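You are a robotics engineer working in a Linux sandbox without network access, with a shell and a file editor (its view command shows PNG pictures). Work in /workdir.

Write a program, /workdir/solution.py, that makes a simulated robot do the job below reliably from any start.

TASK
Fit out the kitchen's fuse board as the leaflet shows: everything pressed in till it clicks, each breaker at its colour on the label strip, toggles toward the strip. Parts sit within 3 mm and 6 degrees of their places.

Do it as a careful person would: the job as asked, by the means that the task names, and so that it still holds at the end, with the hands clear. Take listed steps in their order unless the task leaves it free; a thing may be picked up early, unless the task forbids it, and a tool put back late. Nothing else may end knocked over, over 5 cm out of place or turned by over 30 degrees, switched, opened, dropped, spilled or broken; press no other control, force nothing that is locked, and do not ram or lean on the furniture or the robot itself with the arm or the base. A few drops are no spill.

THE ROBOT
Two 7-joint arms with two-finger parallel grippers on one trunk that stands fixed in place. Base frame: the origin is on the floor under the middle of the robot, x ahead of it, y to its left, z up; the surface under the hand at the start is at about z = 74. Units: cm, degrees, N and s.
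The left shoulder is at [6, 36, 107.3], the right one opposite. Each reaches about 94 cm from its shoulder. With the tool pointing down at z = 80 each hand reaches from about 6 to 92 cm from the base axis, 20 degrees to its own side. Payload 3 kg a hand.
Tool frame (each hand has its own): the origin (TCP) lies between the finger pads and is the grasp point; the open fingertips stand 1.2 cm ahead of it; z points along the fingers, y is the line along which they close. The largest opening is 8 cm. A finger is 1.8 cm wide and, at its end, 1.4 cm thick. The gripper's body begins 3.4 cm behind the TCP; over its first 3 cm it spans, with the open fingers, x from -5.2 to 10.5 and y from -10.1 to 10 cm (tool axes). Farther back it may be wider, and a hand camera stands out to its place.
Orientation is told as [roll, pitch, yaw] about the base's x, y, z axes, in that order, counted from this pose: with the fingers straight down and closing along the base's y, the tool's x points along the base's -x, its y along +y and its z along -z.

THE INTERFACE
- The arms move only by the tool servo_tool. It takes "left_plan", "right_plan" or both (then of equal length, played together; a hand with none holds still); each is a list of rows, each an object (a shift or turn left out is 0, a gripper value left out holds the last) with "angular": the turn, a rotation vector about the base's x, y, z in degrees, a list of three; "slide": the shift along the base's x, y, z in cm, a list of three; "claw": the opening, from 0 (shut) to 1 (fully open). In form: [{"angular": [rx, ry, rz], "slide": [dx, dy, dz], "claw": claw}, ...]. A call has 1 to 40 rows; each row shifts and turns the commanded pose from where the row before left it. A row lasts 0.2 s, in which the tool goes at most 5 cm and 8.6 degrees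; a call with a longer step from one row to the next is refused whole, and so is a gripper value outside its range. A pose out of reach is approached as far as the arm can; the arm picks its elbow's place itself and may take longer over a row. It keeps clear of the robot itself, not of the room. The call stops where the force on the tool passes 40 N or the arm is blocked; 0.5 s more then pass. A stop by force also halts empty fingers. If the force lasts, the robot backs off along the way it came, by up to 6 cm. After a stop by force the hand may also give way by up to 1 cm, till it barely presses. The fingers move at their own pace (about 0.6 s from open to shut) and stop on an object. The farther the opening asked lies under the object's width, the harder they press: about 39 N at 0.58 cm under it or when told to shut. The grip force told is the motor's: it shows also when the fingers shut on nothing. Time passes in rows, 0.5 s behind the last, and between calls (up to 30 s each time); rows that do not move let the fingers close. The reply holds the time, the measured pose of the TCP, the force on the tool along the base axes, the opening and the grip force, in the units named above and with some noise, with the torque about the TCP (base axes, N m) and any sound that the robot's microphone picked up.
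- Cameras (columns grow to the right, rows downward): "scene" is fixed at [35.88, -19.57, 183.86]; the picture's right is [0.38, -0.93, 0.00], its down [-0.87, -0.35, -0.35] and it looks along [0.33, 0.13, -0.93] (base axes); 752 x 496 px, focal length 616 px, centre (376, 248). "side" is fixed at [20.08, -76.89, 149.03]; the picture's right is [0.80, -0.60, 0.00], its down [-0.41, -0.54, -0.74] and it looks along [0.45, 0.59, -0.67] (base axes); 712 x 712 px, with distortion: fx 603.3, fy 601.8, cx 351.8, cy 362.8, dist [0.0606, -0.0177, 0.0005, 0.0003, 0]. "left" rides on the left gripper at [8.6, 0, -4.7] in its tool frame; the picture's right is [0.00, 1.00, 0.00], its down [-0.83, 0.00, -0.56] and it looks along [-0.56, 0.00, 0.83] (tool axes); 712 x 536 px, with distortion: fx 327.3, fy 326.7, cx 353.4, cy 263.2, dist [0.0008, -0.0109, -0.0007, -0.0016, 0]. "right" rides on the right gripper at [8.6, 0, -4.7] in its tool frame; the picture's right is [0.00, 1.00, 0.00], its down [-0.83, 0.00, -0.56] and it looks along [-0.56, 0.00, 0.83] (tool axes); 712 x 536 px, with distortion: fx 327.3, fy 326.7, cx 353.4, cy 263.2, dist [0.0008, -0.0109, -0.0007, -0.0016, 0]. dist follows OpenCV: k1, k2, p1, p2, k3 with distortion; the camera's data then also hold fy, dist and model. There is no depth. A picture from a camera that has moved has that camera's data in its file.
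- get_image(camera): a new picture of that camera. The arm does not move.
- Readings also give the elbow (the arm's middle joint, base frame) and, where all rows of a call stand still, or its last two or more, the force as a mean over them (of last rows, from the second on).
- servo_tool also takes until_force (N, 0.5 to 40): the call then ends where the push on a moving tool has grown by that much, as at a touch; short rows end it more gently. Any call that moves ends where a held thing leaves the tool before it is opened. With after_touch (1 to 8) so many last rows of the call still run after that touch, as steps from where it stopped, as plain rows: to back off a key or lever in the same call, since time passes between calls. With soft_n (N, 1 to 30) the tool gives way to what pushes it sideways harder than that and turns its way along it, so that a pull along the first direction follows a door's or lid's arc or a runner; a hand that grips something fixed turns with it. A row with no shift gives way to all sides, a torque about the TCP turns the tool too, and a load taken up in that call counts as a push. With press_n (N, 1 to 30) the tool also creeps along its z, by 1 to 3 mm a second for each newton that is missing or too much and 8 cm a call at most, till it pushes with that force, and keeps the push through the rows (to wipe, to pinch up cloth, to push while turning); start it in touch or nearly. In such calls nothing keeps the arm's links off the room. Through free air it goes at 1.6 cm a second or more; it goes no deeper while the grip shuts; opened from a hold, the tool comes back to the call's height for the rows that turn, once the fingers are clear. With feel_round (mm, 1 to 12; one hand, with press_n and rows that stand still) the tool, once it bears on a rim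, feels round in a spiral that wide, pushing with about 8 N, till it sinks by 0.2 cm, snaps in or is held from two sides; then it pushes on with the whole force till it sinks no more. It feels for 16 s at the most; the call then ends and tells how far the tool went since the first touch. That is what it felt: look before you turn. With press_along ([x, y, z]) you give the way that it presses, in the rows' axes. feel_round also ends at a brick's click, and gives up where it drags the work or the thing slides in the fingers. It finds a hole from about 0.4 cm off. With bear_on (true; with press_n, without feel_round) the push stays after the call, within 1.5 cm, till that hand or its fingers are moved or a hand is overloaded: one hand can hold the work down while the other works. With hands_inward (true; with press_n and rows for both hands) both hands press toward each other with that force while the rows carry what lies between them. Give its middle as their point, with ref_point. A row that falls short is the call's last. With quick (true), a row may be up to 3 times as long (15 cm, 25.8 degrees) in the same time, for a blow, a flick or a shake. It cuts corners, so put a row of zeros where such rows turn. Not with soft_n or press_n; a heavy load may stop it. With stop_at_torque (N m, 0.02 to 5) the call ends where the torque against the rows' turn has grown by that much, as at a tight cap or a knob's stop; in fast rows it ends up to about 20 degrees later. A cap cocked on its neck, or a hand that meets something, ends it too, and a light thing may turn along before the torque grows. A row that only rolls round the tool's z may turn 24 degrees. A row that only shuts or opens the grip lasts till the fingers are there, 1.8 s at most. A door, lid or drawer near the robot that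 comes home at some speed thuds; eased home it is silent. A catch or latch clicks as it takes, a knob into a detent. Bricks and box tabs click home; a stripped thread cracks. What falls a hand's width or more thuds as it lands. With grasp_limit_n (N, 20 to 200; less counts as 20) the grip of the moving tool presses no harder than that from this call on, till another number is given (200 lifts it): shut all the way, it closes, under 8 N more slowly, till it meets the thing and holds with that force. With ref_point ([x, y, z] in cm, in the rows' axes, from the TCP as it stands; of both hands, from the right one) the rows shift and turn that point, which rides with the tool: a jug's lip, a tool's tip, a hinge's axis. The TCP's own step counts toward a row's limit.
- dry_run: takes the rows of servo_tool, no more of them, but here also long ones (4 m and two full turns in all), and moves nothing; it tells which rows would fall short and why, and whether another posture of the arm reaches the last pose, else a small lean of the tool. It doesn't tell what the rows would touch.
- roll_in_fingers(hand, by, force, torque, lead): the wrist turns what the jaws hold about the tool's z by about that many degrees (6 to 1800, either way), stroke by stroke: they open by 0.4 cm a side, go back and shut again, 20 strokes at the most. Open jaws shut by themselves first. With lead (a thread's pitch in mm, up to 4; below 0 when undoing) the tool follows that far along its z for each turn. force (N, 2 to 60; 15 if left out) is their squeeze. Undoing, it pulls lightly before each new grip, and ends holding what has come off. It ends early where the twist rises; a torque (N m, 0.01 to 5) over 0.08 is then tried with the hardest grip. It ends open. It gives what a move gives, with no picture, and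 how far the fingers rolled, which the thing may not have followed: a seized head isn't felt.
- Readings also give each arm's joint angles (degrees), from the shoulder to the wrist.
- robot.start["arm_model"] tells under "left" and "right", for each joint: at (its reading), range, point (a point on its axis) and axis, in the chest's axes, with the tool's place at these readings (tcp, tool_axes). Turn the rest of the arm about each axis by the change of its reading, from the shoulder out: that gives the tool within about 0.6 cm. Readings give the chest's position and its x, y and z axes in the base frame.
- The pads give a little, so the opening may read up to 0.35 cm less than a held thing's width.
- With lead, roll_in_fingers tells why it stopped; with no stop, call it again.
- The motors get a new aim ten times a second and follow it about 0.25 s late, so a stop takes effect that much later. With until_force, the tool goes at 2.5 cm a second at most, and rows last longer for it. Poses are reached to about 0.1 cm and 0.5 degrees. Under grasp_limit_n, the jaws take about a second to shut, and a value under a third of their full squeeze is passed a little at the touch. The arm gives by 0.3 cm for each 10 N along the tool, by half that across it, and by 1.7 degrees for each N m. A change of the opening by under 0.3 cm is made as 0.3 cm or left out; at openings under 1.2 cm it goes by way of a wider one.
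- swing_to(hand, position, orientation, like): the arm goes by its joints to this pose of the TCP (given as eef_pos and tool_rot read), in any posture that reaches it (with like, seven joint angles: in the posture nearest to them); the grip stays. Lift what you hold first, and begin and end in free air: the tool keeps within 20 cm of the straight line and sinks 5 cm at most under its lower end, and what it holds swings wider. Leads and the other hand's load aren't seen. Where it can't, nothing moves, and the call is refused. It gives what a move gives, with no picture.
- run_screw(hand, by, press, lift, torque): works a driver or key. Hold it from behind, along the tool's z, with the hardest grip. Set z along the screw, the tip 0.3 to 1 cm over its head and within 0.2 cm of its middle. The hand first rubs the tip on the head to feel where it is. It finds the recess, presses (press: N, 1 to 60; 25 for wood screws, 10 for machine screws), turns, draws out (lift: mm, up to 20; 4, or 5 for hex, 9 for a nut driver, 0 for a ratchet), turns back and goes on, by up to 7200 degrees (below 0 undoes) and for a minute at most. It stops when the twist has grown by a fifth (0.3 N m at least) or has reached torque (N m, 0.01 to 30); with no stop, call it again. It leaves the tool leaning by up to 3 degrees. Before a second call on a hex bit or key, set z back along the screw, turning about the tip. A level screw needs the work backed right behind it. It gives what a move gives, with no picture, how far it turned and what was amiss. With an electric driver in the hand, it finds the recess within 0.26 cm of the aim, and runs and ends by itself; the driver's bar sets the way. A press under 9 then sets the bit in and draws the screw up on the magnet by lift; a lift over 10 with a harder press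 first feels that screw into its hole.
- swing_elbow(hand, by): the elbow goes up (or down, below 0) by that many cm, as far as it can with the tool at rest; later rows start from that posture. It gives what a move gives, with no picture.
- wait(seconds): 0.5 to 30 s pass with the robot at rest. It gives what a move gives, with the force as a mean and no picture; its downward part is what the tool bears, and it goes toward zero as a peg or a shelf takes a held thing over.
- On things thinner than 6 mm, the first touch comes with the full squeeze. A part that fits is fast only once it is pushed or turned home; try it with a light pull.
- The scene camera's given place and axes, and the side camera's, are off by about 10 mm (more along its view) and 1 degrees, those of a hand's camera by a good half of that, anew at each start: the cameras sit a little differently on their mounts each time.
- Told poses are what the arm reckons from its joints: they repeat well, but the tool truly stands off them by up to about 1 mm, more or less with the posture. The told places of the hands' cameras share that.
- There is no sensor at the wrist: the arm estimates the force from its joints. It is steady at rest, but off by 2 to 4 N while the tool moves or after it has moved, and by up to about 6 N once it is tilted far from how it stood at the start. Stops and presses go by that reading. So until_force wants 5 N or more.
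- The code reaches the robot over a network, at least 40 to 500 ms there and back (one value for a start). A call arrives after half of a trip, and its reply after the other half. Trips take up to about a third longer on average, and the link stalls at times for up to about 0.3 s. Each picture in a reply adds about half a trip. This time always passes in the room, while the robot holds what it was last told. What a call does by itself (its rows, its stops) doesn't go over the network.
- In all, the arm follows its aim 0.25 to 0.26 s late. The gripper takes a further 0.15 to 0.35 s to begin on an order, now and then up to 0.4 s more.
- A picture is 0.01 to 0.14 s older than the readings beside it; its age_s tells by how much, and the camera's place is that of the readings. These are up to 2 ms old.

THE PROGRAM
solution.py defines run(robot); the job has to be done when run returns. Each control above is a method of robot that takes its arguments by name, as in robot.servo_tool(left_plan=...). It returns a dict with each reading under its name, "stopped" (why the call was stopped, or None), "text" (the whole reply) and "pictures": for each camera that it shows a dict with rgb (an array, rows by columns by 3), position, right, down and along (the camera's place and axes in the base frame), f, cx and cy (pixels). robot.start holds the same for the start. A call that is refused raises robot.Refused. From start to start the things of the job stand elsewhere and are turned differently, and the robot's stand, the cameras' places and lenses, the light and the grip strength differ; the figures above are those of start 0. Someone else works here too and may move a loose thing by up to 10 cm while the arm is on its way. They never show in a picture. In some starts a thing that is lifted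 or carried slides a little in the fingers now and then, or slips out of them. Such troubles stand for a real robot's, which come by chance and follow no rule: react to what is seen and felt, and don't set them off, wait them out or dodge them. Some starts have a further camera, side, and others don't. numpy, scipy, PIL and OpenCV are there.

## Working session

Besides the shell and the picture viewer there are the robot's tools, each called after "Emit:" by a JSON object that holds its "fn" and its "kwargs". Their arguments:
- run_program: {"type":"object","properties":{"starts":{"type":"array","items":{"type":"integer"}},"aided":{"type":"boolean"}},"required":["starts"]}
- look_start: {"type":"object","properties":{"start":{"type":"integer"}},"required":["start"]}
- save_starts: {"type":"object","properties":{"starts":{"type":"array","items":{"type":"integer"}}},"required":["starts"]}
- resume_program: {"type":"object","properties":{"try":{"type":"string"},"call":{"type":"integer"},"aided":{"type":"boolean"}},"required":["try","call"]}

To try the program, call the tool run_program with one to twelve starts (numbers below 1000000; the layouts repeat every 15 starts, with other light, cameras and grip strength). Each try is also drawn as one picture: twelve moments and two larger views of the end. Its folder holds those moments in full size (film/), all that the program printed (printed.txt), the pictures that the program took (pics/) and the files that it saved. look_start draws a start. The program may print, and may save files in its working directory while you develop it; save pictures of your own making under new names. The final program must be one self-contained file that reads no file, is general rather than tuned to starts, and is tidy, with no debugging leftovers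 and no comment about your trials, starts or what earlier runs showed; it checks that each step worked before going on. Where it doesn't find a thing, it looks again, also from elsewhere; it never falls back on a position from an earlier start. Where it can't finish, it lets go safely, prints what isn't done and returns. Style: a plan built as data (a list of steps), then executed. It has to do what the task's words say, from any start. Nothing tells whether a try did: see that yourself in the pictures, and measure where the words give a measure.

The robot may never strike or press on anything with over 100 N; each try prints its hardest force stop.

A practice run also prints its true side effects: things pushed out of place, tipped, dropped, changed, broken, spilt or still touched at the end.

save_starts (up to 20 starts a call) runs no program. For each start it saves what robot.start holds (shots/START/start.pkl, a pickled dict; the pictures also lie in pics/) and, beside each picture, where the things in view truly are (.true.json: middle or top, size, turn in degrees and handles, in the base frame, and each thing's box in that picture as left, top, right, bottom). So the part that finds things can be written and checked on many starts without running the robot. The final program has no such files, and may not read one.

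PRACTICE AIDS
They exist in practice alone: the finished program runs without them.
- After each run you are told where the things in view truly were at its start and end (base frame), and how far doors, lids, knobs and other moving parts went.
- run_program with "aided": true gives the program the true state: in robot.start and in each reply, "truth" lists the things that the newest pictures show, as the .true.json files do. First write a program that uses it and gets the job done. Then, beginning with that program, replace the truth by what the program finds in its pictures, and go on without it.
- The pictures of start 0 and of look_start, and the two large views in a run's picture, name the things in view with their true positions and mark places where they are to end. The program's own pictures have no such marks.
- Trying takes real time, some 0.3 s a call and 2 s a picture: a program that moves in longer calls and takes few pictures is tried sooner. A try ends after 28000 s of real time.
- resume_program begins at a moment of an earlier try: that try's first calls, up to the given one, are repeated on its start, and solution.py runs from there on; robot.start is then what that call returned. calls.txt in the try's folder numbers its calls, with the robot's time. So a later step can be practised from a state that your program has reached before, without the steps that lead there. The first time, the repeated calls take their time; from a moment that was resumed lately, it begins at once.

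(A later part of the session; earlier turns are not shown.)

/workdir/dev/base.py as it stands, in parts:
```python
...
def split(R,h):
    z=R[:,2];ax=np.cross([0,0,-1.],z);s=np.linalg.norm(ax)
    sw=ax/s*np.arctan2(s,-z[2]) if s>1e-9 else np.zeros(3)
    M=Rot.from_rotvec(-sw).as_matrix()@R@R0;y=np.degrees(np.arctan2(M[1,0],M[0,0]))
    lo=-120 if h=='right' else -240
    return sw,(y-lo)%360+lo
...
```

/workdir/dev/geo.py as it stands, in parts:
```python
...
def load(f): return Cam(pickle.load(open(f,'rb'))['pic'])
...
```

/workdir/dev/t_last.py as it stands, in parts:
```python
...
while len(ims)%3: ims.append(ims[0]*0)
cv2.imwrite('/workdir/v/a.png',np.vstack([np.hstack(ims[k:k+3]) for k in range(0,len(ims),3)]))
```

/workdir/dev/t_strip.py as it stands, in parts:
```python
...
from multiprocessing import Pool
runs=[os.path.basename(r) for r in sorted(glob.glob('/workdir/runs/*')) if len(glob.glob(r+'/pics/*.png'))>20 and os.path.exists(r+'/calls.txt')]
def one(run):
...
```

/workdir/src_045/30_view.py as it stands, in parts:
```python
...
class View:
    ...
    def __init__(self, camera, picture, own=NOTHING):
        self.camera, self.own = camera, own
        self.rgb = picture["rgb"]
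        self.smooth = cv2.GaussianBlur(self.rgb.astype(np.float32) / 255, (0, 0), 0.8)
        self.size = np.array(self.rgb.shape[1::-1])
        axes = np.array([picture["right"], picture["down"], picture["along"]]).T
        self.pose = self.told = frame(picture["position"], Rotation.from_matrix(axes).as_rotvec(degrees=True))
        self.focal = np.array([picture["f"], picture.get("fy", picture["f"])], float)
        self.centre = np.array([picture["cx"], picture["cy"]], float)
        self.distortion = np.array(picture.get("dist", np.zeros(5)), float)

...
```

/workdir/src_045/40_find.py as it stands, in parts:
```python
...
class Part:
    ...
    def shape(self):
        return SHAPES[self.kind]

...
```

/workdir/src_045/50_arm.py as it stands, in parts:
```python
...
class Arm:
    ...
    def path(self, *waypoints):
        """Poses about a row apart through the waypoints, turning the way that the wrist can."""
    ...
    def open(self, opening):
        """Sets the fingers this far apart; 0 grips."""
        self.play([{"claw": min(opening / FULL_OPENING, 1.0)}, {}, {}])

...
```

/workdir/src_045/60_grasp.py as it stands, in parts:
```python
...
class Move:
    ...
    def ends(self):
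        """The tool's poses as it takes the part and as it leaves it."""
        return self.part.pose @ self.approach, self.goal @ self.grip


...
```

View /workdir/runs/045_start1255/film.png

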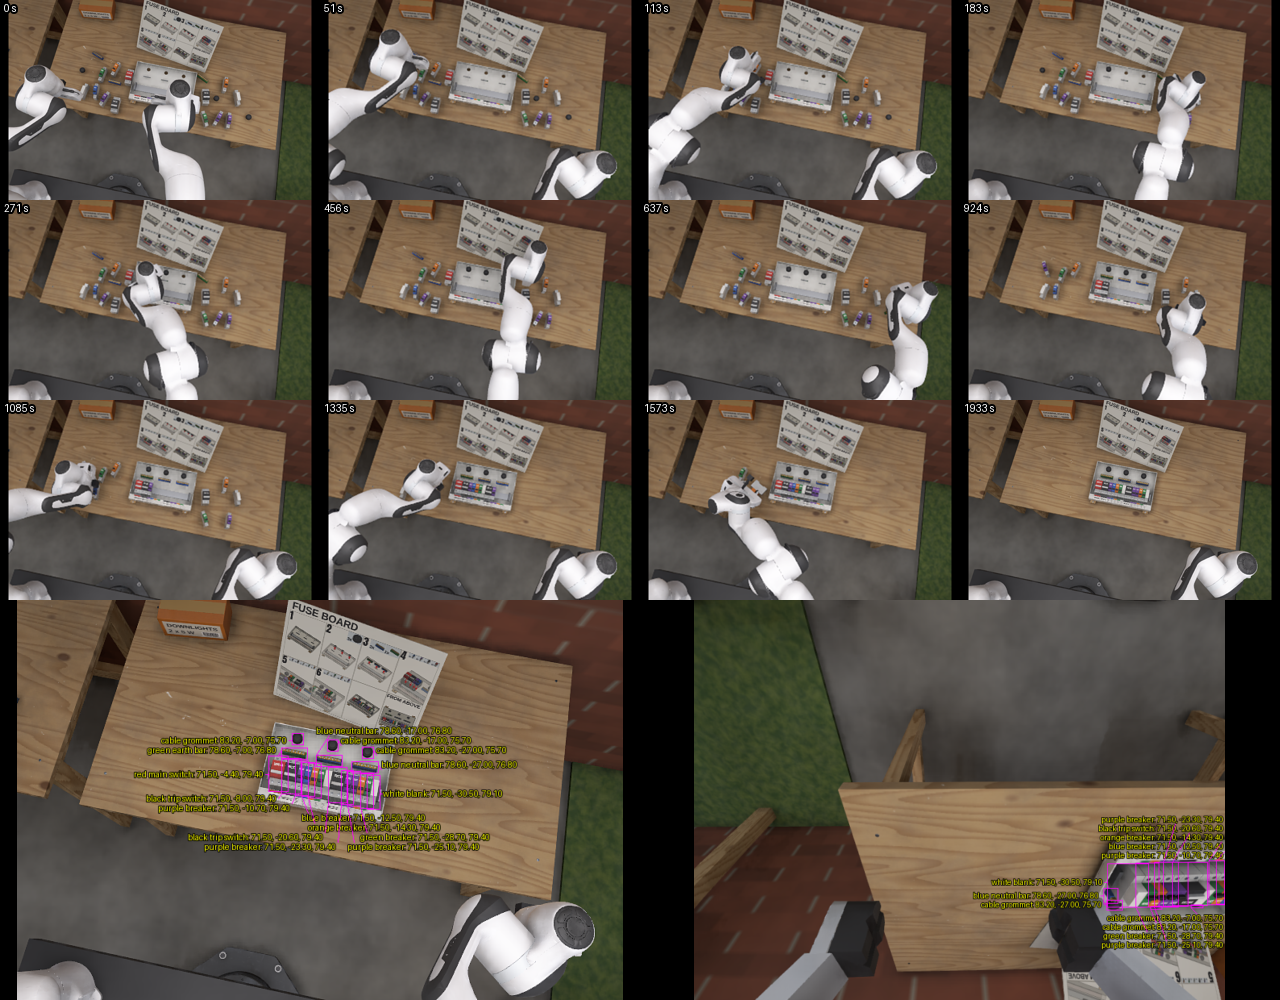

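```bash
cd /workdir; export OMP_NUM_THREADS=1; sort -k3 -n /tmp/mem.log | grep Mem | tail -1; cat > dev/t_end.py <<'P'
"""usage: t_end.py <run prefix>: the module row in each try's last hand picture, and the scene at the end"""
import sys,glob,os,json,cv2,numpy as np
rows=[];ends=[]
for r in sorted(glob.glob('/workdir/runs/%s_*'%sys.argv[1])):
    n=int(r.split('start')[1]);dy=10*(n%15==13)
    fs=sorted((f for f in glob.glob(r+'/pics/*.png') if '/000_' not in f),key=lambda f:int(os.path.basename(f).split('_')[0]))
    f=fs[-2];j=json.load(open(f[:-3]+'json'));im=cv2.imread(f)
    y,x=np.meshgrid(np.arange(0,-34,-.045)+dy,np.arange(76.5,64.5,-.045))
    P=np.stack([x,y,np.full(x.shape,80.9)],-1)-j['position'];L=P@np.array([j['right'],j['down'],j['along']]).T
    uv=L[...,:2]/L[...,2:]*[j['f'],j.get('fy',j['f'])]+[j['cx'],j['cy']]
    o=cv2.remap(im,uv.astype(np.float32),None,cv2.INTER_CUBIC);cv2.putText(o,str(n),(4,20),0,.7,(0,255,255),2);rows.append(o)
    e=cv2.imread(sorted(glob.glob(r+'/film/11_*'))[0]);cv2.putText(e,str(n),(4,24),0,.9,(0,255,255),2);ends.append(e)
def sheet(ims,k):
    ims=[cv2.resize(i,ims[0].shape[1::-1]) for i in ims]
    while len(ims)%k: ims.append(ims[0]*0)
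    return np.vstack([np.hstack(ims[i:i+k]) for i in range(0,len(ims),k)])
cv2.imwrite('/workdir/v/a.png',sheet(rows,2));cv2.imwrite('/workdir/v/b.png',sheet(ends,3));print(ends[0].shape)
P
python3 dev/t_end.py 045
```

```text
Mem:            3984        2922         827          13         474        1062
(400, 640, 3)
```

View /workdir/v/a.png

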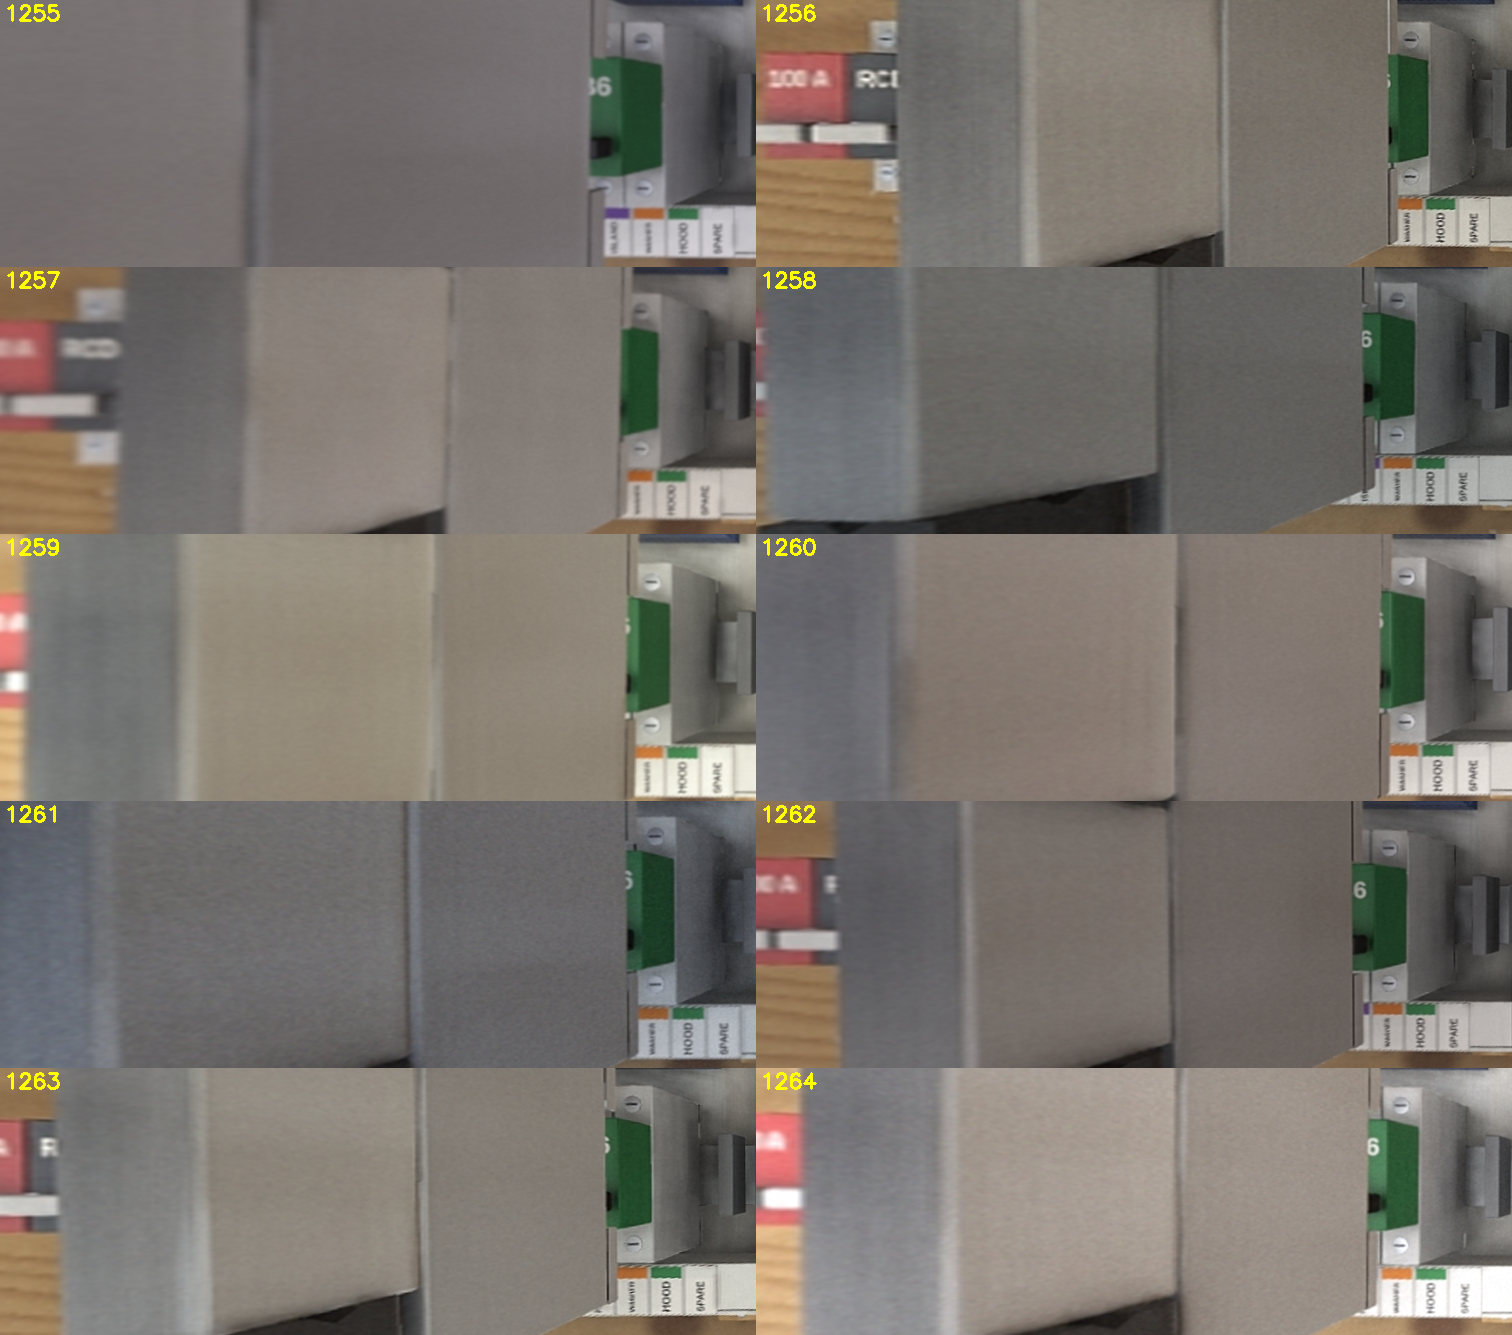

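View /workdir/v/b.png

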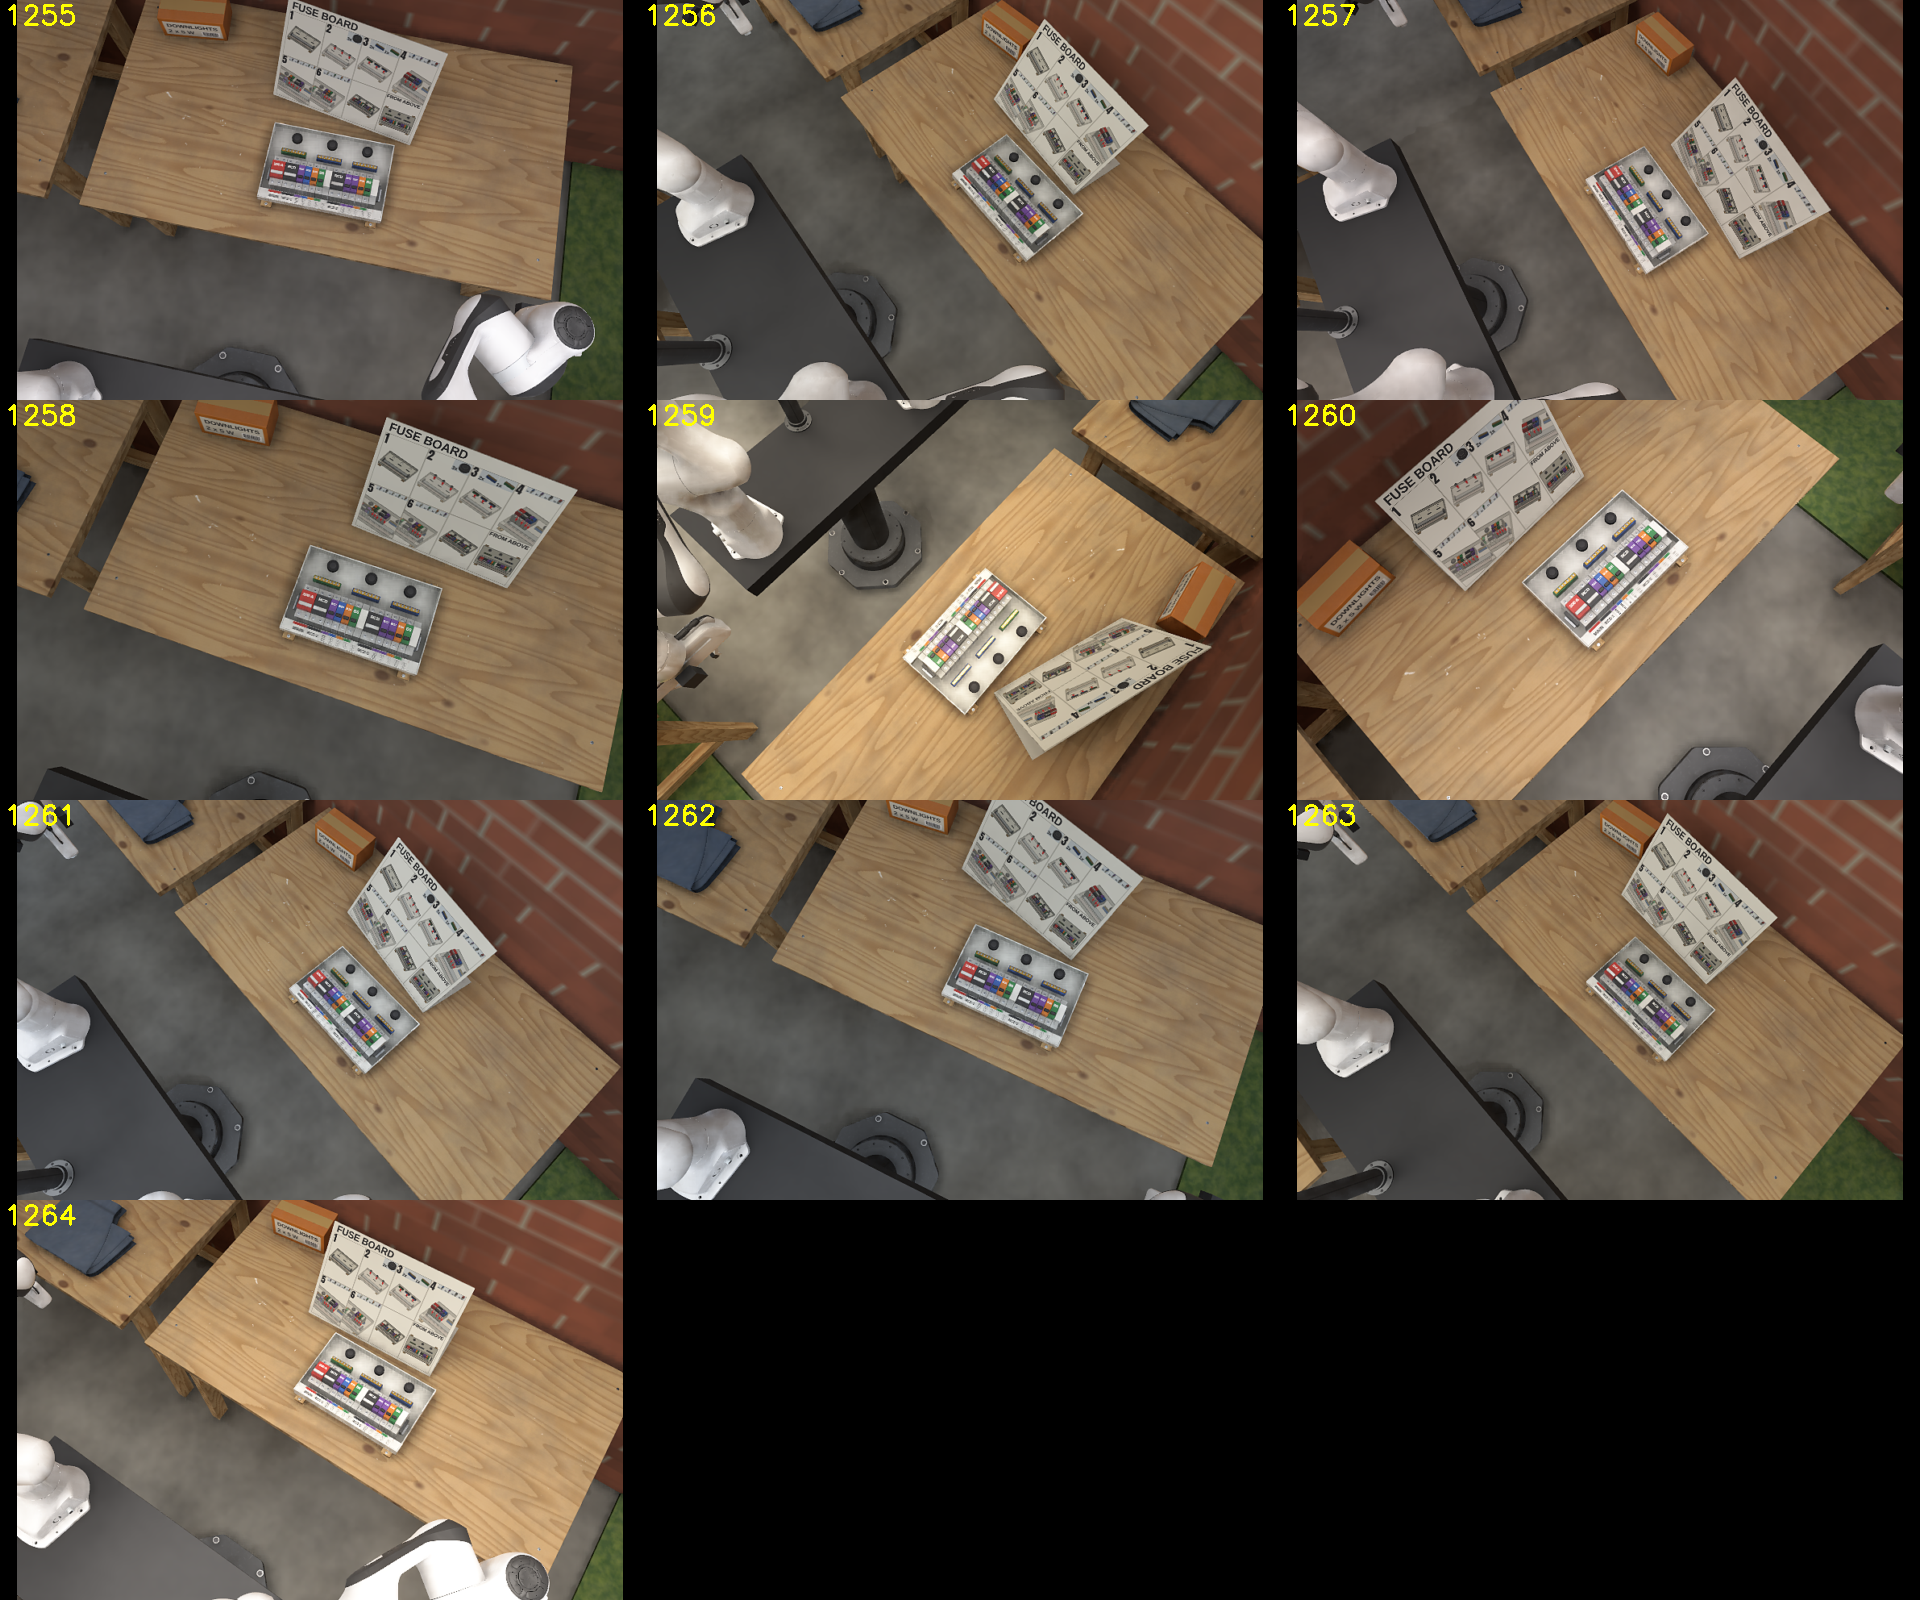

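```bash
cd /workdir; export OMP_NUM_THREADS=1; cat > dev/t_end2.py <<'P'
"""usage: t_end2.py <run prefix>: the module row, rectified from each try's last scene frame"""
import sys,glob,json,cv2,numpy as np
rows=[]
for r in sorted(glob.glob('/workdir/runs/%s_*'%sys.argv[1])):
    n=int(r.split('start')[1]);dy=10*(n%15==13)
    f=sorted(glob.glob(r+'/pics/*_scene.json'))[0];j=json.load(open(f));h,w=cv2.imread(f[:-4]+'png').shape[:2]
    e=cv2.imread(sorted(glob.glob(r+'/film/11_*'))[0]);s=min(e.shape[1]/w,e.shape[0]/h);off=(np.array(e.shape[1::-1])-s*np.array([w,h]))/2
    y,x=np.meshgrid(np.arange(1,-35,-.045)+dy,np.arange(78,65,-.045))
    L=(np.stack([x,y,np.full(x.shape,82.3)],-1)-j['position'])@np.array([j['right'],j['down'],j['along']]).T
    uv=(L[...,:2]/L[...,2:]*j['f']+[j['cx'],j['cy']])*s+off
    o=cv2.remap(e,uv.astype(np.float32),None,cv2.INTER_LANCZOS4);cv2.putText(o,str(n),(4,20),0,.7,(0,255,255),2);rows.append(o)
while len(rows)%2: rows.append(rows[0]*0)
cv2.imwrite('/workdir/v/a.png',np.vstack([np.hstack(rows[i:i+2]) for i in range(0,len(rows),2)]))
P
python3 dev/t_end2.py 045
```

```text
(no output)
```

View /workdir/v/a.png

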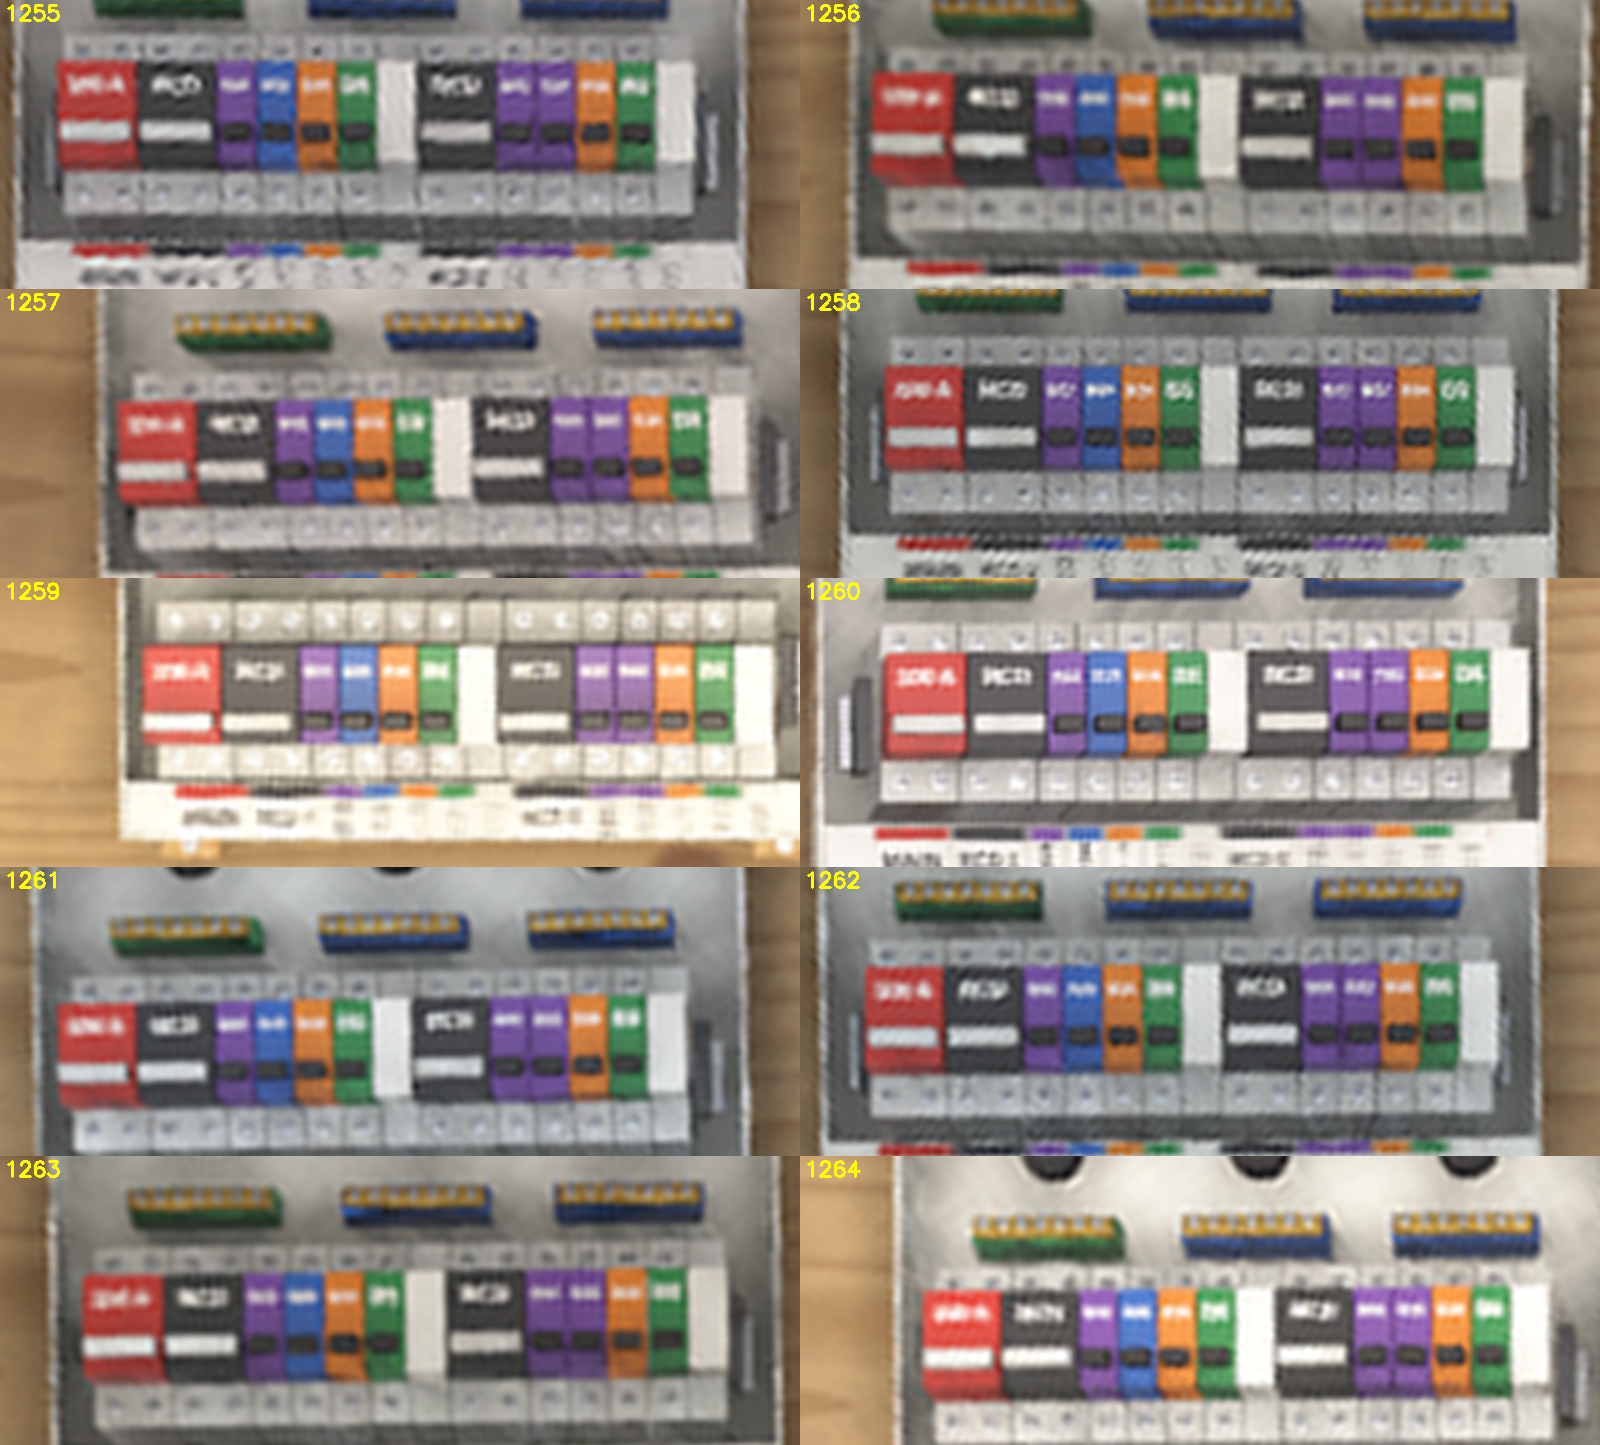

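Emit:
{"fn": "run_program", "kwargs": {"starts": [1265,1266,1267,1268,1269]}}

```text
start 1265: the program ran to its end; ended at 1143 s after 630 calls; force stops 0; side effects: none; picture: runs/046_start1265/film.png
truly, at the start (base frame, cm): cable grommet middle [74.5, 25.5, 74.8], turned -90.0 degrees; cable grommet middle [65.1, -58.3, 74.8], turned -86.0 degrees; cable grommet middle [93.1, -47.9, 74.8], turned -96.0 degrees; green earth bar middle [89.1, -33.1, 75.2], turned -77.0 degrees; blue neutral bar middle [91.0, 11.3, 75.2], turned -70.0 degrees; blue neutral bar middle [83.9, 21.3, 75.2], turned -69.0 degrees; red main switch middle [77.3, 4.8, 77.6], turned -83.0 degrees; black trip switch middle [63.1, 4.2, 77.6], turned -65.0 degrees; purple breaker middle [61.6, -47.6, 77.6], turned -80.0 degrees; blue breaker middle [61.1, 17.0, 77.6], turned -86.0 degrees; orange breaker middle [74.0, -44.7, 77.6], turned -94.0 degrees; green breaker middle [72.1, 21.4, 77.6], turned -89.0 degrees; white blank middle [73.6, 31.2, 77.3], turned -117.0 degrees; black trip switch middle [73.2, -39.0, 77.6], turned -110.0 degrees; purple breaker middle [64.7, 12.0, 77.6], turned -107.0 degrees; purple breaker middle [62.8, -52.8, 77.6], turned -74.0 degrees
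truly, at the end (base frame, cm): cable grommet middle [83.2, -17.0, 75.7], turned -125.0 degrees; cable grommet middle [83.2, -7.0, 75.7], turned -149.0 degrees; cable grommet middle [83.2, -27.0, 75.7], turned 114.0 degrees; green earth bar middle [78.6, -7.0, 76.8], turned -90.0 degrees; blue neutral bar middle [78.6, -27.0, 76.8], turned -90.0 degrees; blue neutral bar middle [78.6, -17.0, 76.8], turned -90.0 degrees; red main switch middle [71.5, -4.4, 79.4], turned -90.0 degrees; black trip switch middle [71.5, -20.6, 79.4], turned -90.0 degrees; purple breaker middle [71.5, -10.7, 79.4], turned -90.0 degrees; blue breaker middle [71.5, -12.5, 79.4], turned -90.0 degrees; orange breaker middle [71.5, -14.3, 79.4], turned -90.0 degrees; green breaker middle [71.5, -28.7, 79.4], turned -90.0 degrees; white blank middle [71.5, -30.5, 79.1], turned -90.0 degrees; black trip switch middle [71.5, -8.0, 79.4], turned -90.0 degrees; purple breaker middle [71.5, -25.1, 79.4], turned -90.0 degrees; purple breaker middle [71.5, -23.3, 79.4], turned -90.0 degrees
All parts clicked home.

start 1266: the program ran to its end; ended at 1082 s after 592 calls; force stops 0; side effects: none; picture: runs/046_start1266/film.png
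truly, at the start (base frame, cm): cable grommet middle [86.2, 26.2, 74.8], turned -91.0 degrees; cable grommet middle [60.0, -62.7, 74.8], turned -118.0 degrees; cable grommet middle [92.5, -46.9, 74.8], turned -94.0 degrees; green earth bar middle [87.2, -42.2, 75.2], turned -99.0 degrees; blue neutral bar middle [78.0, 11.8, 75.2], turned -114.0 degrees; blue neutral bar middle [91.0, 17.8, 75.2], turned -100.0 degrees; red main switch middle [78.6, 2.6, 77.6], turned -98.0 degrees; black trip switch middle [60.2, 6.2, 77.6], turned -92.0 degrees; purple breaker middle [64.2, -46.4, 77.6], turned -94.0 degrees; blue breaker middle [59.3, 20.1, 77.6], turned -89.0 degrees; orange breaker middle [74.4, -47.1, 77.6], turned -106.0 degrees; green breaker middle [77.1, 18.9, 77.6], turned -82.0 degrees; white blank middle [64.8, 26.2, 77.3], turned -98.0 degrees; black trip switch middle [78.7, -40.3, 77.6], turned -70.0 degrees; purple breaker middle [59.1, 15.4, 77.6], turned -97.0 degrees; purple breaker middle [64.1, -55.3, 77.6], turned -90.0 degrees
truly, at the end (base frame, cm): cable grommet middle [83.2, -17.0, 75.7], turned -158.0 degrees; cable grommet middle [83.2, -7.0, 75.7], turned 107.0 degrees; cable grommet middle [83.2, -27.0, 75.7], turned 122.0 degrees; green earth bar middle [78.6, -7.0, 76.8], turned -90.0 degrees; blue neutral bar middle [78.6, -17.0, 76.8], turned -90.0 degrees; blue neutral bar middle [78.6, -27.0, 76.8], turned -90.0 degrees; red main switch middle [71.5, -4.4, 79.4], turned -90.0 degrees; black trip switch middle [71.5, -8.0, 79.4], turned -90.0 degrees; purple breaker middle [71.5, -10.7, 79.4], turned -90.0 degrees; blue breaker middle [71.5, -12.5, 79.4], turned -90.0 degrees; orange breaker middle [71.5, -14.3, 79.4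], turned -90.0 degrees; green breaker middle [71.5, -28.7, 79.4], turned -90.0 degrees; white blank middle [71.5, -30.5, 79.1], turned -90.0 degrees; black trip switch middle [71.5, -20.6, 79.4], turned -90.0 degrees; purple breaker middle [71.5, -23.3, 79.4], turned -90.0 degrees; purple breaker middle [71.5, -25.1, 79.4], turned -90.0 degrees
All parts clicked home.

start 1267: the program ran to its end; ended at 1260 s after 573 calls; force stops 0; side effects: none; picture: runs/046_start1267/film.png
truly, at the start (base frame, cm): cable grommet middle [82.2, 29.5, 74.8], turned -94.0 degrees; cable grommet middle [65.3, -63.9, 74.8], turned -126.0 degrees; cable grommet middle [89.3, -56.7, 74.8], turned -85.0 degrees; green earth bar middle [86.0, -47.2, 75.2], turned -69.0 degrees; blue neutral bar middle [87.0, 8.9, 75.2], turned -60.0 degrees; blue neutral bar middle [86.7, 24.2, 75.2], turned -95.0 degrees; red main switch middle [75.7, 6.5, 77.6], turned -70.0 degrees; black trip switch middle [59.8, 6.2, 77.6], turned -102.0 degrees; purple breaker middle [59.1, -48.1, 77.6], turned -96.0 degrees; blue breaker middle [64.6, 19.5, 77.6], turned -66.0 degrees; orange breaker middle [71.3, -46.7, 77.6], turned -81.0 degrees; green breaker middle [79.1, 20.7, 77.6], turned -94.0 degrees; white blank middle [62.6, 26.9, 77.3], turned -83.0 degrees; black trip switch middle [76.8, -41.4, 77.6], turned -88.0 degrees; purple breaker middle [59.2, 11.6, 77.6], turned -94.0 degrees; purple breaker middle [64.2, -53.8, 77.6], turned -93.0 degrees
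truly, at the end (base frame, cm): cable grommet middle [83.2, -27.0, 75.7], turned -112.0 degrees; cable grommet middle [83.2, -7.0, 75.7], turned -170.0 degrees; cable grommet middle [83.2, -17.0, 75.7], turned -65.0 degrees; green earth bar middle [78.6, -7.0, 76.8], turned -90.0 degrees; blue neutral bar middle [78.6, -27.0, 76.8], turned -90.0 degrees; blue neutral bar middle [78.6, -17.0, 76.8], turned -90.0 degrees; red main switch middle [71.5, -4.4, 79.4], turned -90.0 degrees; black trip switch middle [71.5, -8.0, 79.4], turned -90.0 degrees; purple breaker middle [71.5, -23.3, 79.4], turned -90.0 degrees; blue breaker middle [71.5, -12.5, 79.4], turned -90.0 degrees; orange breaker middle [71.5, -14.3, 79.4], turned -90.0 degrees; green breaker middle [71.5, -28.7, 79.4], turned -90.0 degrees; white blank middle [71.5, -30.5, 79.1], turned -90.0 degrees; black trip switch middle [71.5, -20.6, 79.4], turned -90.0 degrees; purple breaker middle [71.5, -10.7, 79.4], turned -90.0 degrees; purple breaker middle [71.5, -25.1, 79.4], turned -90.0 degrees
All parts clicked home.

start 1268: the program ran to its end; ended at 652 s after 275 calls; force stops 0; side effects: none; picture: runs/046_start1268/film.png
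truly, at the start (base frame, cm): cable grommet middle [72.7, 29.7, 74.8], turned -82.0 degrees; cable grommet middle [60.3, -59.3, 74.8], turned -51.0 degrees; cable grommet middle [93.6, -43.2, 74.8], turned -85.0 degrees; green earth bar middle [86.3, -46.9, 75.2], turned -73.0 degrees; blue neutral bar middle [82.0, 6.7, 75.2], turned -77.0 degrees; blue neutral bar middle [83.4, 23.6, 75.2], turned -115.0 degrees; red main switch middle [74.8, 3.1, 77.6], turned -86.0 degrees; black trip switch middle [60.2, 1.7, 77.6], turned -101.0 degrees; purple breaker middle [62.6, -49.7, 77.6], turned -89.0 degrees; blue breaker middle [63.8, 19.8, 77.6], turned -94.0 degrees; orange breaker middle [76.5, -48.5, 77.6], turned -72.0 degrees; green breaker middle [69.8, 8.3, 77.6], turned -98.0 degrees; white blank middle [65.4, 26.6, 77.3], turned -70.0 degrees; black trip switch middle [73.6, -41.4, 77.6], turned -101.0 degrees; purple breaker middle [61.7, 15.7, 77.6], turned -98.0 degrees; purple breaker middle [72.0, -60.0, 77.6], turned -62.0 degrees
truly, at the end (base frame, cm): cable grommet middle [83.2, -17.0, 75.7], turned -59.0 degrees; cable grommet middle [83.2, -7.0, 75.7], turned -102.0 degrees; cable grommet middle [101.7, -39.8, 74.8], turned -83.0 degrees; green earth bar middle [86.3, -46.9, 75.2], turned -73.0 degrees; blue neutral bar middle [82.0, 6.7, 75.2], turned -77.0 degrees; blue neutral bar middle [83.4, 23.6, 75.2], turned -115.0 degrees; red main switch middle [74.8, 3.1, 77.6], turned -86.0 degrees; black trip switch middle [60.2, 1.7, 77.6], turned -101.0 degrees; purple breaker middle [62.6, -49.7, 77.6], turned -89.0 degrees; blue breaker middle [63.8, 19.8, 77.6], turned -94.0 degrees; orange breaker middle [76.5, -48.5, 77.6], turned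 -72.0 degrees; green breaker middle [69.8, 8.3, 77.6], turned -98.0 degrees; white blank middle [65.4, 26.6, 77.3], turned -70.0 degrees; black trip switch middle [73.6, -41.4, 77.6], turned -101.0 degrees; purple breaker middle [61.7, 15.7, 77.6], turned -98.0 degrees; purple breaker middle [72.0, -60.0, 77.6], turned -62.0 degrees
right hole: the fingers did not close on the grommet as they should; looking again.
right hole: no grip on the grommet was found; looking again.
right hole: no grip on the grommet was found; looking again.
right hole: no grip on the grommet was found; looking again.
Stopped: no grip on the grommet was found. Not fitted: grommet at right hole; green bar at left rib; blue bar at middle rib; blue bar at right rib; red module at label 1 of the strip; black module at label 2 of the strip; purple module at label 3 of the strip; blue module at label 4 of the strip; orange module at label 5 of the strip; green module at label 6 of the strip; white module at label 7 of the strip; black module at label 8 of the strip; purple module at label 9 of the strip; purple module at label 10 of the strip; orange module at label 11 of the strip; green module at label 12 of the strip; white module at label 13 of the strip.

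start 1269: the program ran to its end; ended at 1333 s after 701 calls; force stops 1, the hardest at 40 N; side effects: none; picture: runs/046_start1269/film.png
truly, at the start (base frame, cm): cable grommet middle [70.4, 12.0, 74.8], turned -87.0 degrees; cable grommet middle [68.3, -59.8, 74.8], turned -73.0 degrees; cable grommet middle [81.5, -55.5, 74.8], turned -62.0 degrees; green earth bar middle [93.1, -43.8, 75.2], turned -93.0 degrees; blue neutral bar middle [85.9, 5.6, 75.2], turned -64.0 degrees; blue neutral bar middle [92.5, 20.5, 75.2], turned -74.0 degrees; red main switch middle [72.6, 4.4, 77.6], turned -112.0 degrees; black trip switch middle [61.7, 2.1, 77.6], turned -90.0 degrees; purple breaker middle [61.0, -46.0, 77.6], turned -91.0 degrees; blue breaker middle [62.9, 19.3, 77.6], turned -117.0 degrees; orange breaker middle [61.4, -35.3, 77.6], turned -117.0 degrees; green breaker middle [73.2, 17.8, 77.6], turned -74.0 degrees; white blank middle [62.8, 29.0, 77.3], turned -63.0 degrees; black trip switch middle [78.0, -42.0, 77.6], turned -101.0 degrees; purple breaker middle [59.0, 11.9, 77.6], turned -85.0 degrees; purple breaker middle [62.3, -54.1, 77.6], turned -71.0 degrees
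truly, at the end (base frame, cm): cable grommet middle [83.2, -27.0, 75.7], turned -158.0 degrees; cable grommet middle [83.2, -7.0, 75.7], turned -159.0 degrees; cable grommet middle [83.2, -17.0, 75.7], turned -6.0 degrees; green earth bar middle [78.6, -7.0, 76.8], turned -90.0 degrees; blue neutral bar middle [78.6, -17.0, 76.8], turned -90.0 degrees; blue neutral bar middle [78.6, -27.0, 76.8], turned -90.0 degrees; red main switch middle [71.5, -4.4, 79.4], turned -90.0 degrees; black trip switch middle [71.5, -20.6, 79.4], turned -90.0 degrees; purple breaker middle [71.5, -23.3, 79.4], turned -90.0 degrees; blue breaker middle [71.5, -12.5, 79.4], turned -90.0 degrees; orange breaker middle [71.5, -14.3, 79.4], turned -90.0 degrees; green breaker middle [71.5, -28.7, 79.4], turned -90.0 degrees; white blank middle [71.5, -30.5, 79.1], turned -90.0 degrees; black trip switch middle [71.5, -8.0, 79.4], turned -90.0 degrees; purple breaker middle [71.5, -10.7, 79.4], turned -90.0 degrees; purple breaker middle [71.5, -25.1, 79.4], turned -90.0 degrees
label 8 of the strip: the part left the fingers; looking again.
All parts clicked home.
```

```bash
cd /workdir; sed -n 60,75p runs/045_start1261/calls.txt | cut -c1-220; for s in 1247 1253; do grep -B9 -A2 "fingers did not close" runs/044_start$s/log.txt | cut -c1-200 | head -14; grep -A60 "fingers did not close" runs/044_start$s/log.txt | grep -E "INSPECT|^parts" | cut -c1-200 | head -3; done; grep -n "#" solution.py | cut -c1-150
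```

```text
60 143.7 s servo_tool
61 143.9 s get_image
62 147.2 s servo_tool
63 148.1 s swing_elbow
64 148.5 s get_image
65 152.2 s servo_tool
66 153.4 s swing_elbow
67 153.5 s get_image
68 157.1 s servo_tool
69 158.3 s swing_elbow
70 158.5 s get_image
71 159.8 s servo_tool
72 165.9 s servo_tool
73 170.1 s servo_tool
74 170.3 s get_image
75 174.0 s servo_tool
    c86 r n25  [40.05, -62.95, 103.23] [-0.4, 0.2, -0.1] F [3.1, 1.5, 0.7] op 4.62 0.0 t 193.4 
MOVE c87 for grommet right hole: left grommet [80.33 27.64 74.82] w3.0/4.6 tilt5 head-61 st65.9 -> park[71.57 -7.98] up0 tilt5 head-30 st69.0 cost 7.7 t9.4
    c88 l n3  [40.04, 63.03, 103.26] [0.1, -0.3, -0.2] F [-1.7, -2.1, 0.1] op 4.6 0.1 t 195.5 
    c89 l n19  [80.31, 27.6, 84.04] [-0.1, -5.1, -61.1] F [-0.8, -1.2, 0.1] op 4.6 0.0 t 199.9 
  place [-0.05  0.05 -0.  ]/[ 0.  0. -0.] share 1.00 True
    c91 l n2  [80.35, 27.76, 83.98] [-0.1, -5.1, -61.1] F [-1.1, -2.3, 0.2] op 4.6 0.1 t 201.2 
    c92 l n17 until=6  [80.35, 27.76, 76.18] [0.2, -4.7, -61.1] F [-1.1, -0.6, 0.5] op 4.6 0.2 t 205.2 
    c93 l n2 until=8  [80.32, 27.67, 76.2] [-0.2, -5.0, -61.0] F [-1.2, -1.1, 0.6] op 4.6 0.1 t 206.3 
    c94 l n3  [80.32, 27.67, 76.2] [-0.2, -5.0, -61.0] F [-1.1, -0.9, 0.6] op 0.0 30.3 t 208.1 
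  !take: the fingers did not close on the grommet as they should
    c95 l n3  [80.32, 27.67, 76.2] [-0.2, -5.0, -61.0] F [-1.2, -1.0, 0.6] op 4.58 0.1 t 209.9 
    c96 l n5  [80.33, 27.74, 87.93] [-0.2, -5.0, -61.0] F [-1.5, -1.4, 0.9] op 4.58 0.0 t 211.5 
  INSPECT grommet [85.54 30.86 74.64] q1.16 4 -> [85.45 30.88 74.82] up[-0.  0.  1.] q1.47 [('cable grommet', [85.4, 30.8, 74.8], 0)]
parts t42 missing [] greb(90.8,-39.8,-24 q0.93) blub(93.8,22.1,37 q0.95) blub(81.7,14.1,-4 q0.71) redu(73.7,4.6,3 q0.79) puru(64.4,-49.3,-1 q0.83) bluu(60.4,18.2,-0 q0.65) orau(74.1,13.8,37 q0.80) gre
    c170 r n26  [39.98, -63.05, 103.18] [-0.1, -0.2, 0.0] F [-1.7, 2.2, 0.3] op 3.02 0.2 t 340.9 
MOVE c171 for blue bar middle rib: left blue bar [83.32 23.56 75.25] w7.0/8.0 tilt15 head-25 st66.1 -> park[ 71.47 -11.05] up0 tilt15 head-30 st67.8 cost 8.2 t6.8
    c172 l n3  [40.0, 62.95, 103.27] [-0.1, -0.1, 0.2] F [1.2, -0.5, 0.3] op 7.99 0.1 t 342.5 
    c173 l n20  [83.36, 23.5, 84.36] [0.0, -15.1, -25.2] F [-0.1, -1.0, -2.5] op 7.99 0.1 t 347.1 
  place [-0.04  0.01  0.  ]/[-0.  -0.  -0.3] share 0.94 True
    c175 l n2  [83.34, 23.62, 84.38] [0.0, -15.1, -25.7] F [-1.6, -0.7, -0.5] op 7.99 0.1 t 348.2 
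    c176 l n19 until=6  [83.31, 23.65, 75.76] [0.0, -15.1, -25.7] F [0.2, -0.5, 0.4] op 7.99 0.2 t 352.6 
    c177 l n2 until=8  [83.25, 23.59, 75.67] [0.0, -14.4, -25.7] F [1.2, -1.7, -1.2] op 7.99 0.0 t 353.6 
    c178 l n3  [83.26, 23.59, 75.68] [0.0, -14.4, -25.7] F [1.3, -1.7, -1.2] op 0.0 31.6 t 355.6 
  !take: the fingers did not close on the blue bar as they should
    c179 l n3  [83.26, 23.58, 75.68] [0.0, -14.4, -25.7] F [1.2, -1.8, -1.2] op 7.97 0.0 t 357.5 
    c180 l n5  [83.29, 23.56, 88.01] [0.0, -14.4, -25.7] F [-0.2, 0.4, -1.8] op 7.97 0.0 t 359.1 
  INSPECT blue bar [90.01 21.29 75.25] q0.81 4 -> [89.98 21.31 75.25] up[0. 0. 1.] q1.04 [('blue neutral bar', [90.0, 21.3, 75.2], 0)]
parts t57 missing [] blub(82.0,6.7,12 q0.64) redu(74.8,3.1,4 q0.79) puru(62.5,-49.8,1 q0.77) bluu(63.7,19.8,-4 q0.68) orau(76.0,12.9,2 q0.80) greu(69.7,8.3,-8 q0.87) puru(71.9,-60.1,27 q0.75) puru(61.
15:# ---------------------------------------------------------------- geometry
141:# ------------------------------------------------------------------ shapes
142:# Every shape has x toward the back of the board, y to the left and z up, as it is when fitted.
148:ROW_YS = (10, 0, -10)  # of the holes and of the ribs, from left to right
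150:NOTCH_X, NOTCH_Z = 1.8, 0.42  # the corner of the notch that a module has underneath for the rail
222:        self.skin[self.skin_materials == MATERIALS.index("brass"), 1] *= (0.3, 0.3, 0)  # its top looks much like wood
234:    shape.outline[:, 0, 2] = shape.outline[:, 0, 2].clip(0.13)  # its feet are rounded
273:    shape.outline[:, 0, 2] -= 0.06  # its edges are rounded
288:# In the tool frame: three pieces of each shut finger, then the body, its upper part, the camera and the wrist.
299:# What looks unlike the rest of the tray: its label strip, its end stops and its holes.
308:# ---------------------------------------------------------------- pictures
479:# ---------------------------------------------------------- finding things
481:# Material, then mean and spread of (redness, yellowness, lightness) as logarithms relative to the tray's floor.
488:# The turns from upright at which each sort of part can lie on a level surface.
493:# The first steps of a search, as shift and turn, for a part that lies level and for one that may lean.
863:# -------------------------------------------------------------------- arms
867:FULL_STRETCH = 71.8  # from the shoulder to the middle of the wrist
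871:FOREARM = Solids.of([(-4, 12, -5.5, 13, -5.2, 5.2)])  # its end at the wrist, which stands out to the inner side
1073:# --------------------------------------------------------- choosing a grip
1077:CLEARING = 2 * EXTRA_MOVE  # the cost of putting a neighbour aside
1078:LAST_RESORT = 10 * EXTRA_MOVE  # the cost of sliding a part about
1079:LONG_SHOT = 100 * EXTRA_MOVE  # the cost of stirring up a part in the hope that it comes to lie better
1081:PINCH_SHIFTS = (-1.5, 0, -1.2), (1.5, 0, 0)  # how far a makeshift hold may stray from a grip, in the tool frame
1082:RAIL_SPOTS = [(RAIL_X, y, RAIL_TOP) for y in range(-9, 10, 3)]  # where small parts can change hands inside the tray
1083:# For a part that has fallen over: the turns that it can rest at, each with the leans from which it tips into that.
1144:        # Pressing home wants a push through the part's middle, and the camera above the part.
1446:# ------------------------------------------------- what stands where, as seen
1448:# Where each hand looks from: its aim's distance to its own side of the board, heading inward, height and tilt.
1453:WAYS_INWARD = list(itertools.product((6, 11), (-6, -3, 0, 3, 6), [0]))  # out from between a part's neighbours
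1454:# How a held part may have moved: across the pads, downward and swung about them. The slightest come first.
1740:# ----------------------------------------------------------------- the job
1742:BAR_COLOURS = ("green", "blue", "blue")  # from left to right, as the leaflet shows them
1813:        arm.open(arm.reading("opening") - 0.3)  # jaws that drive on would shoot a slipping part away
```

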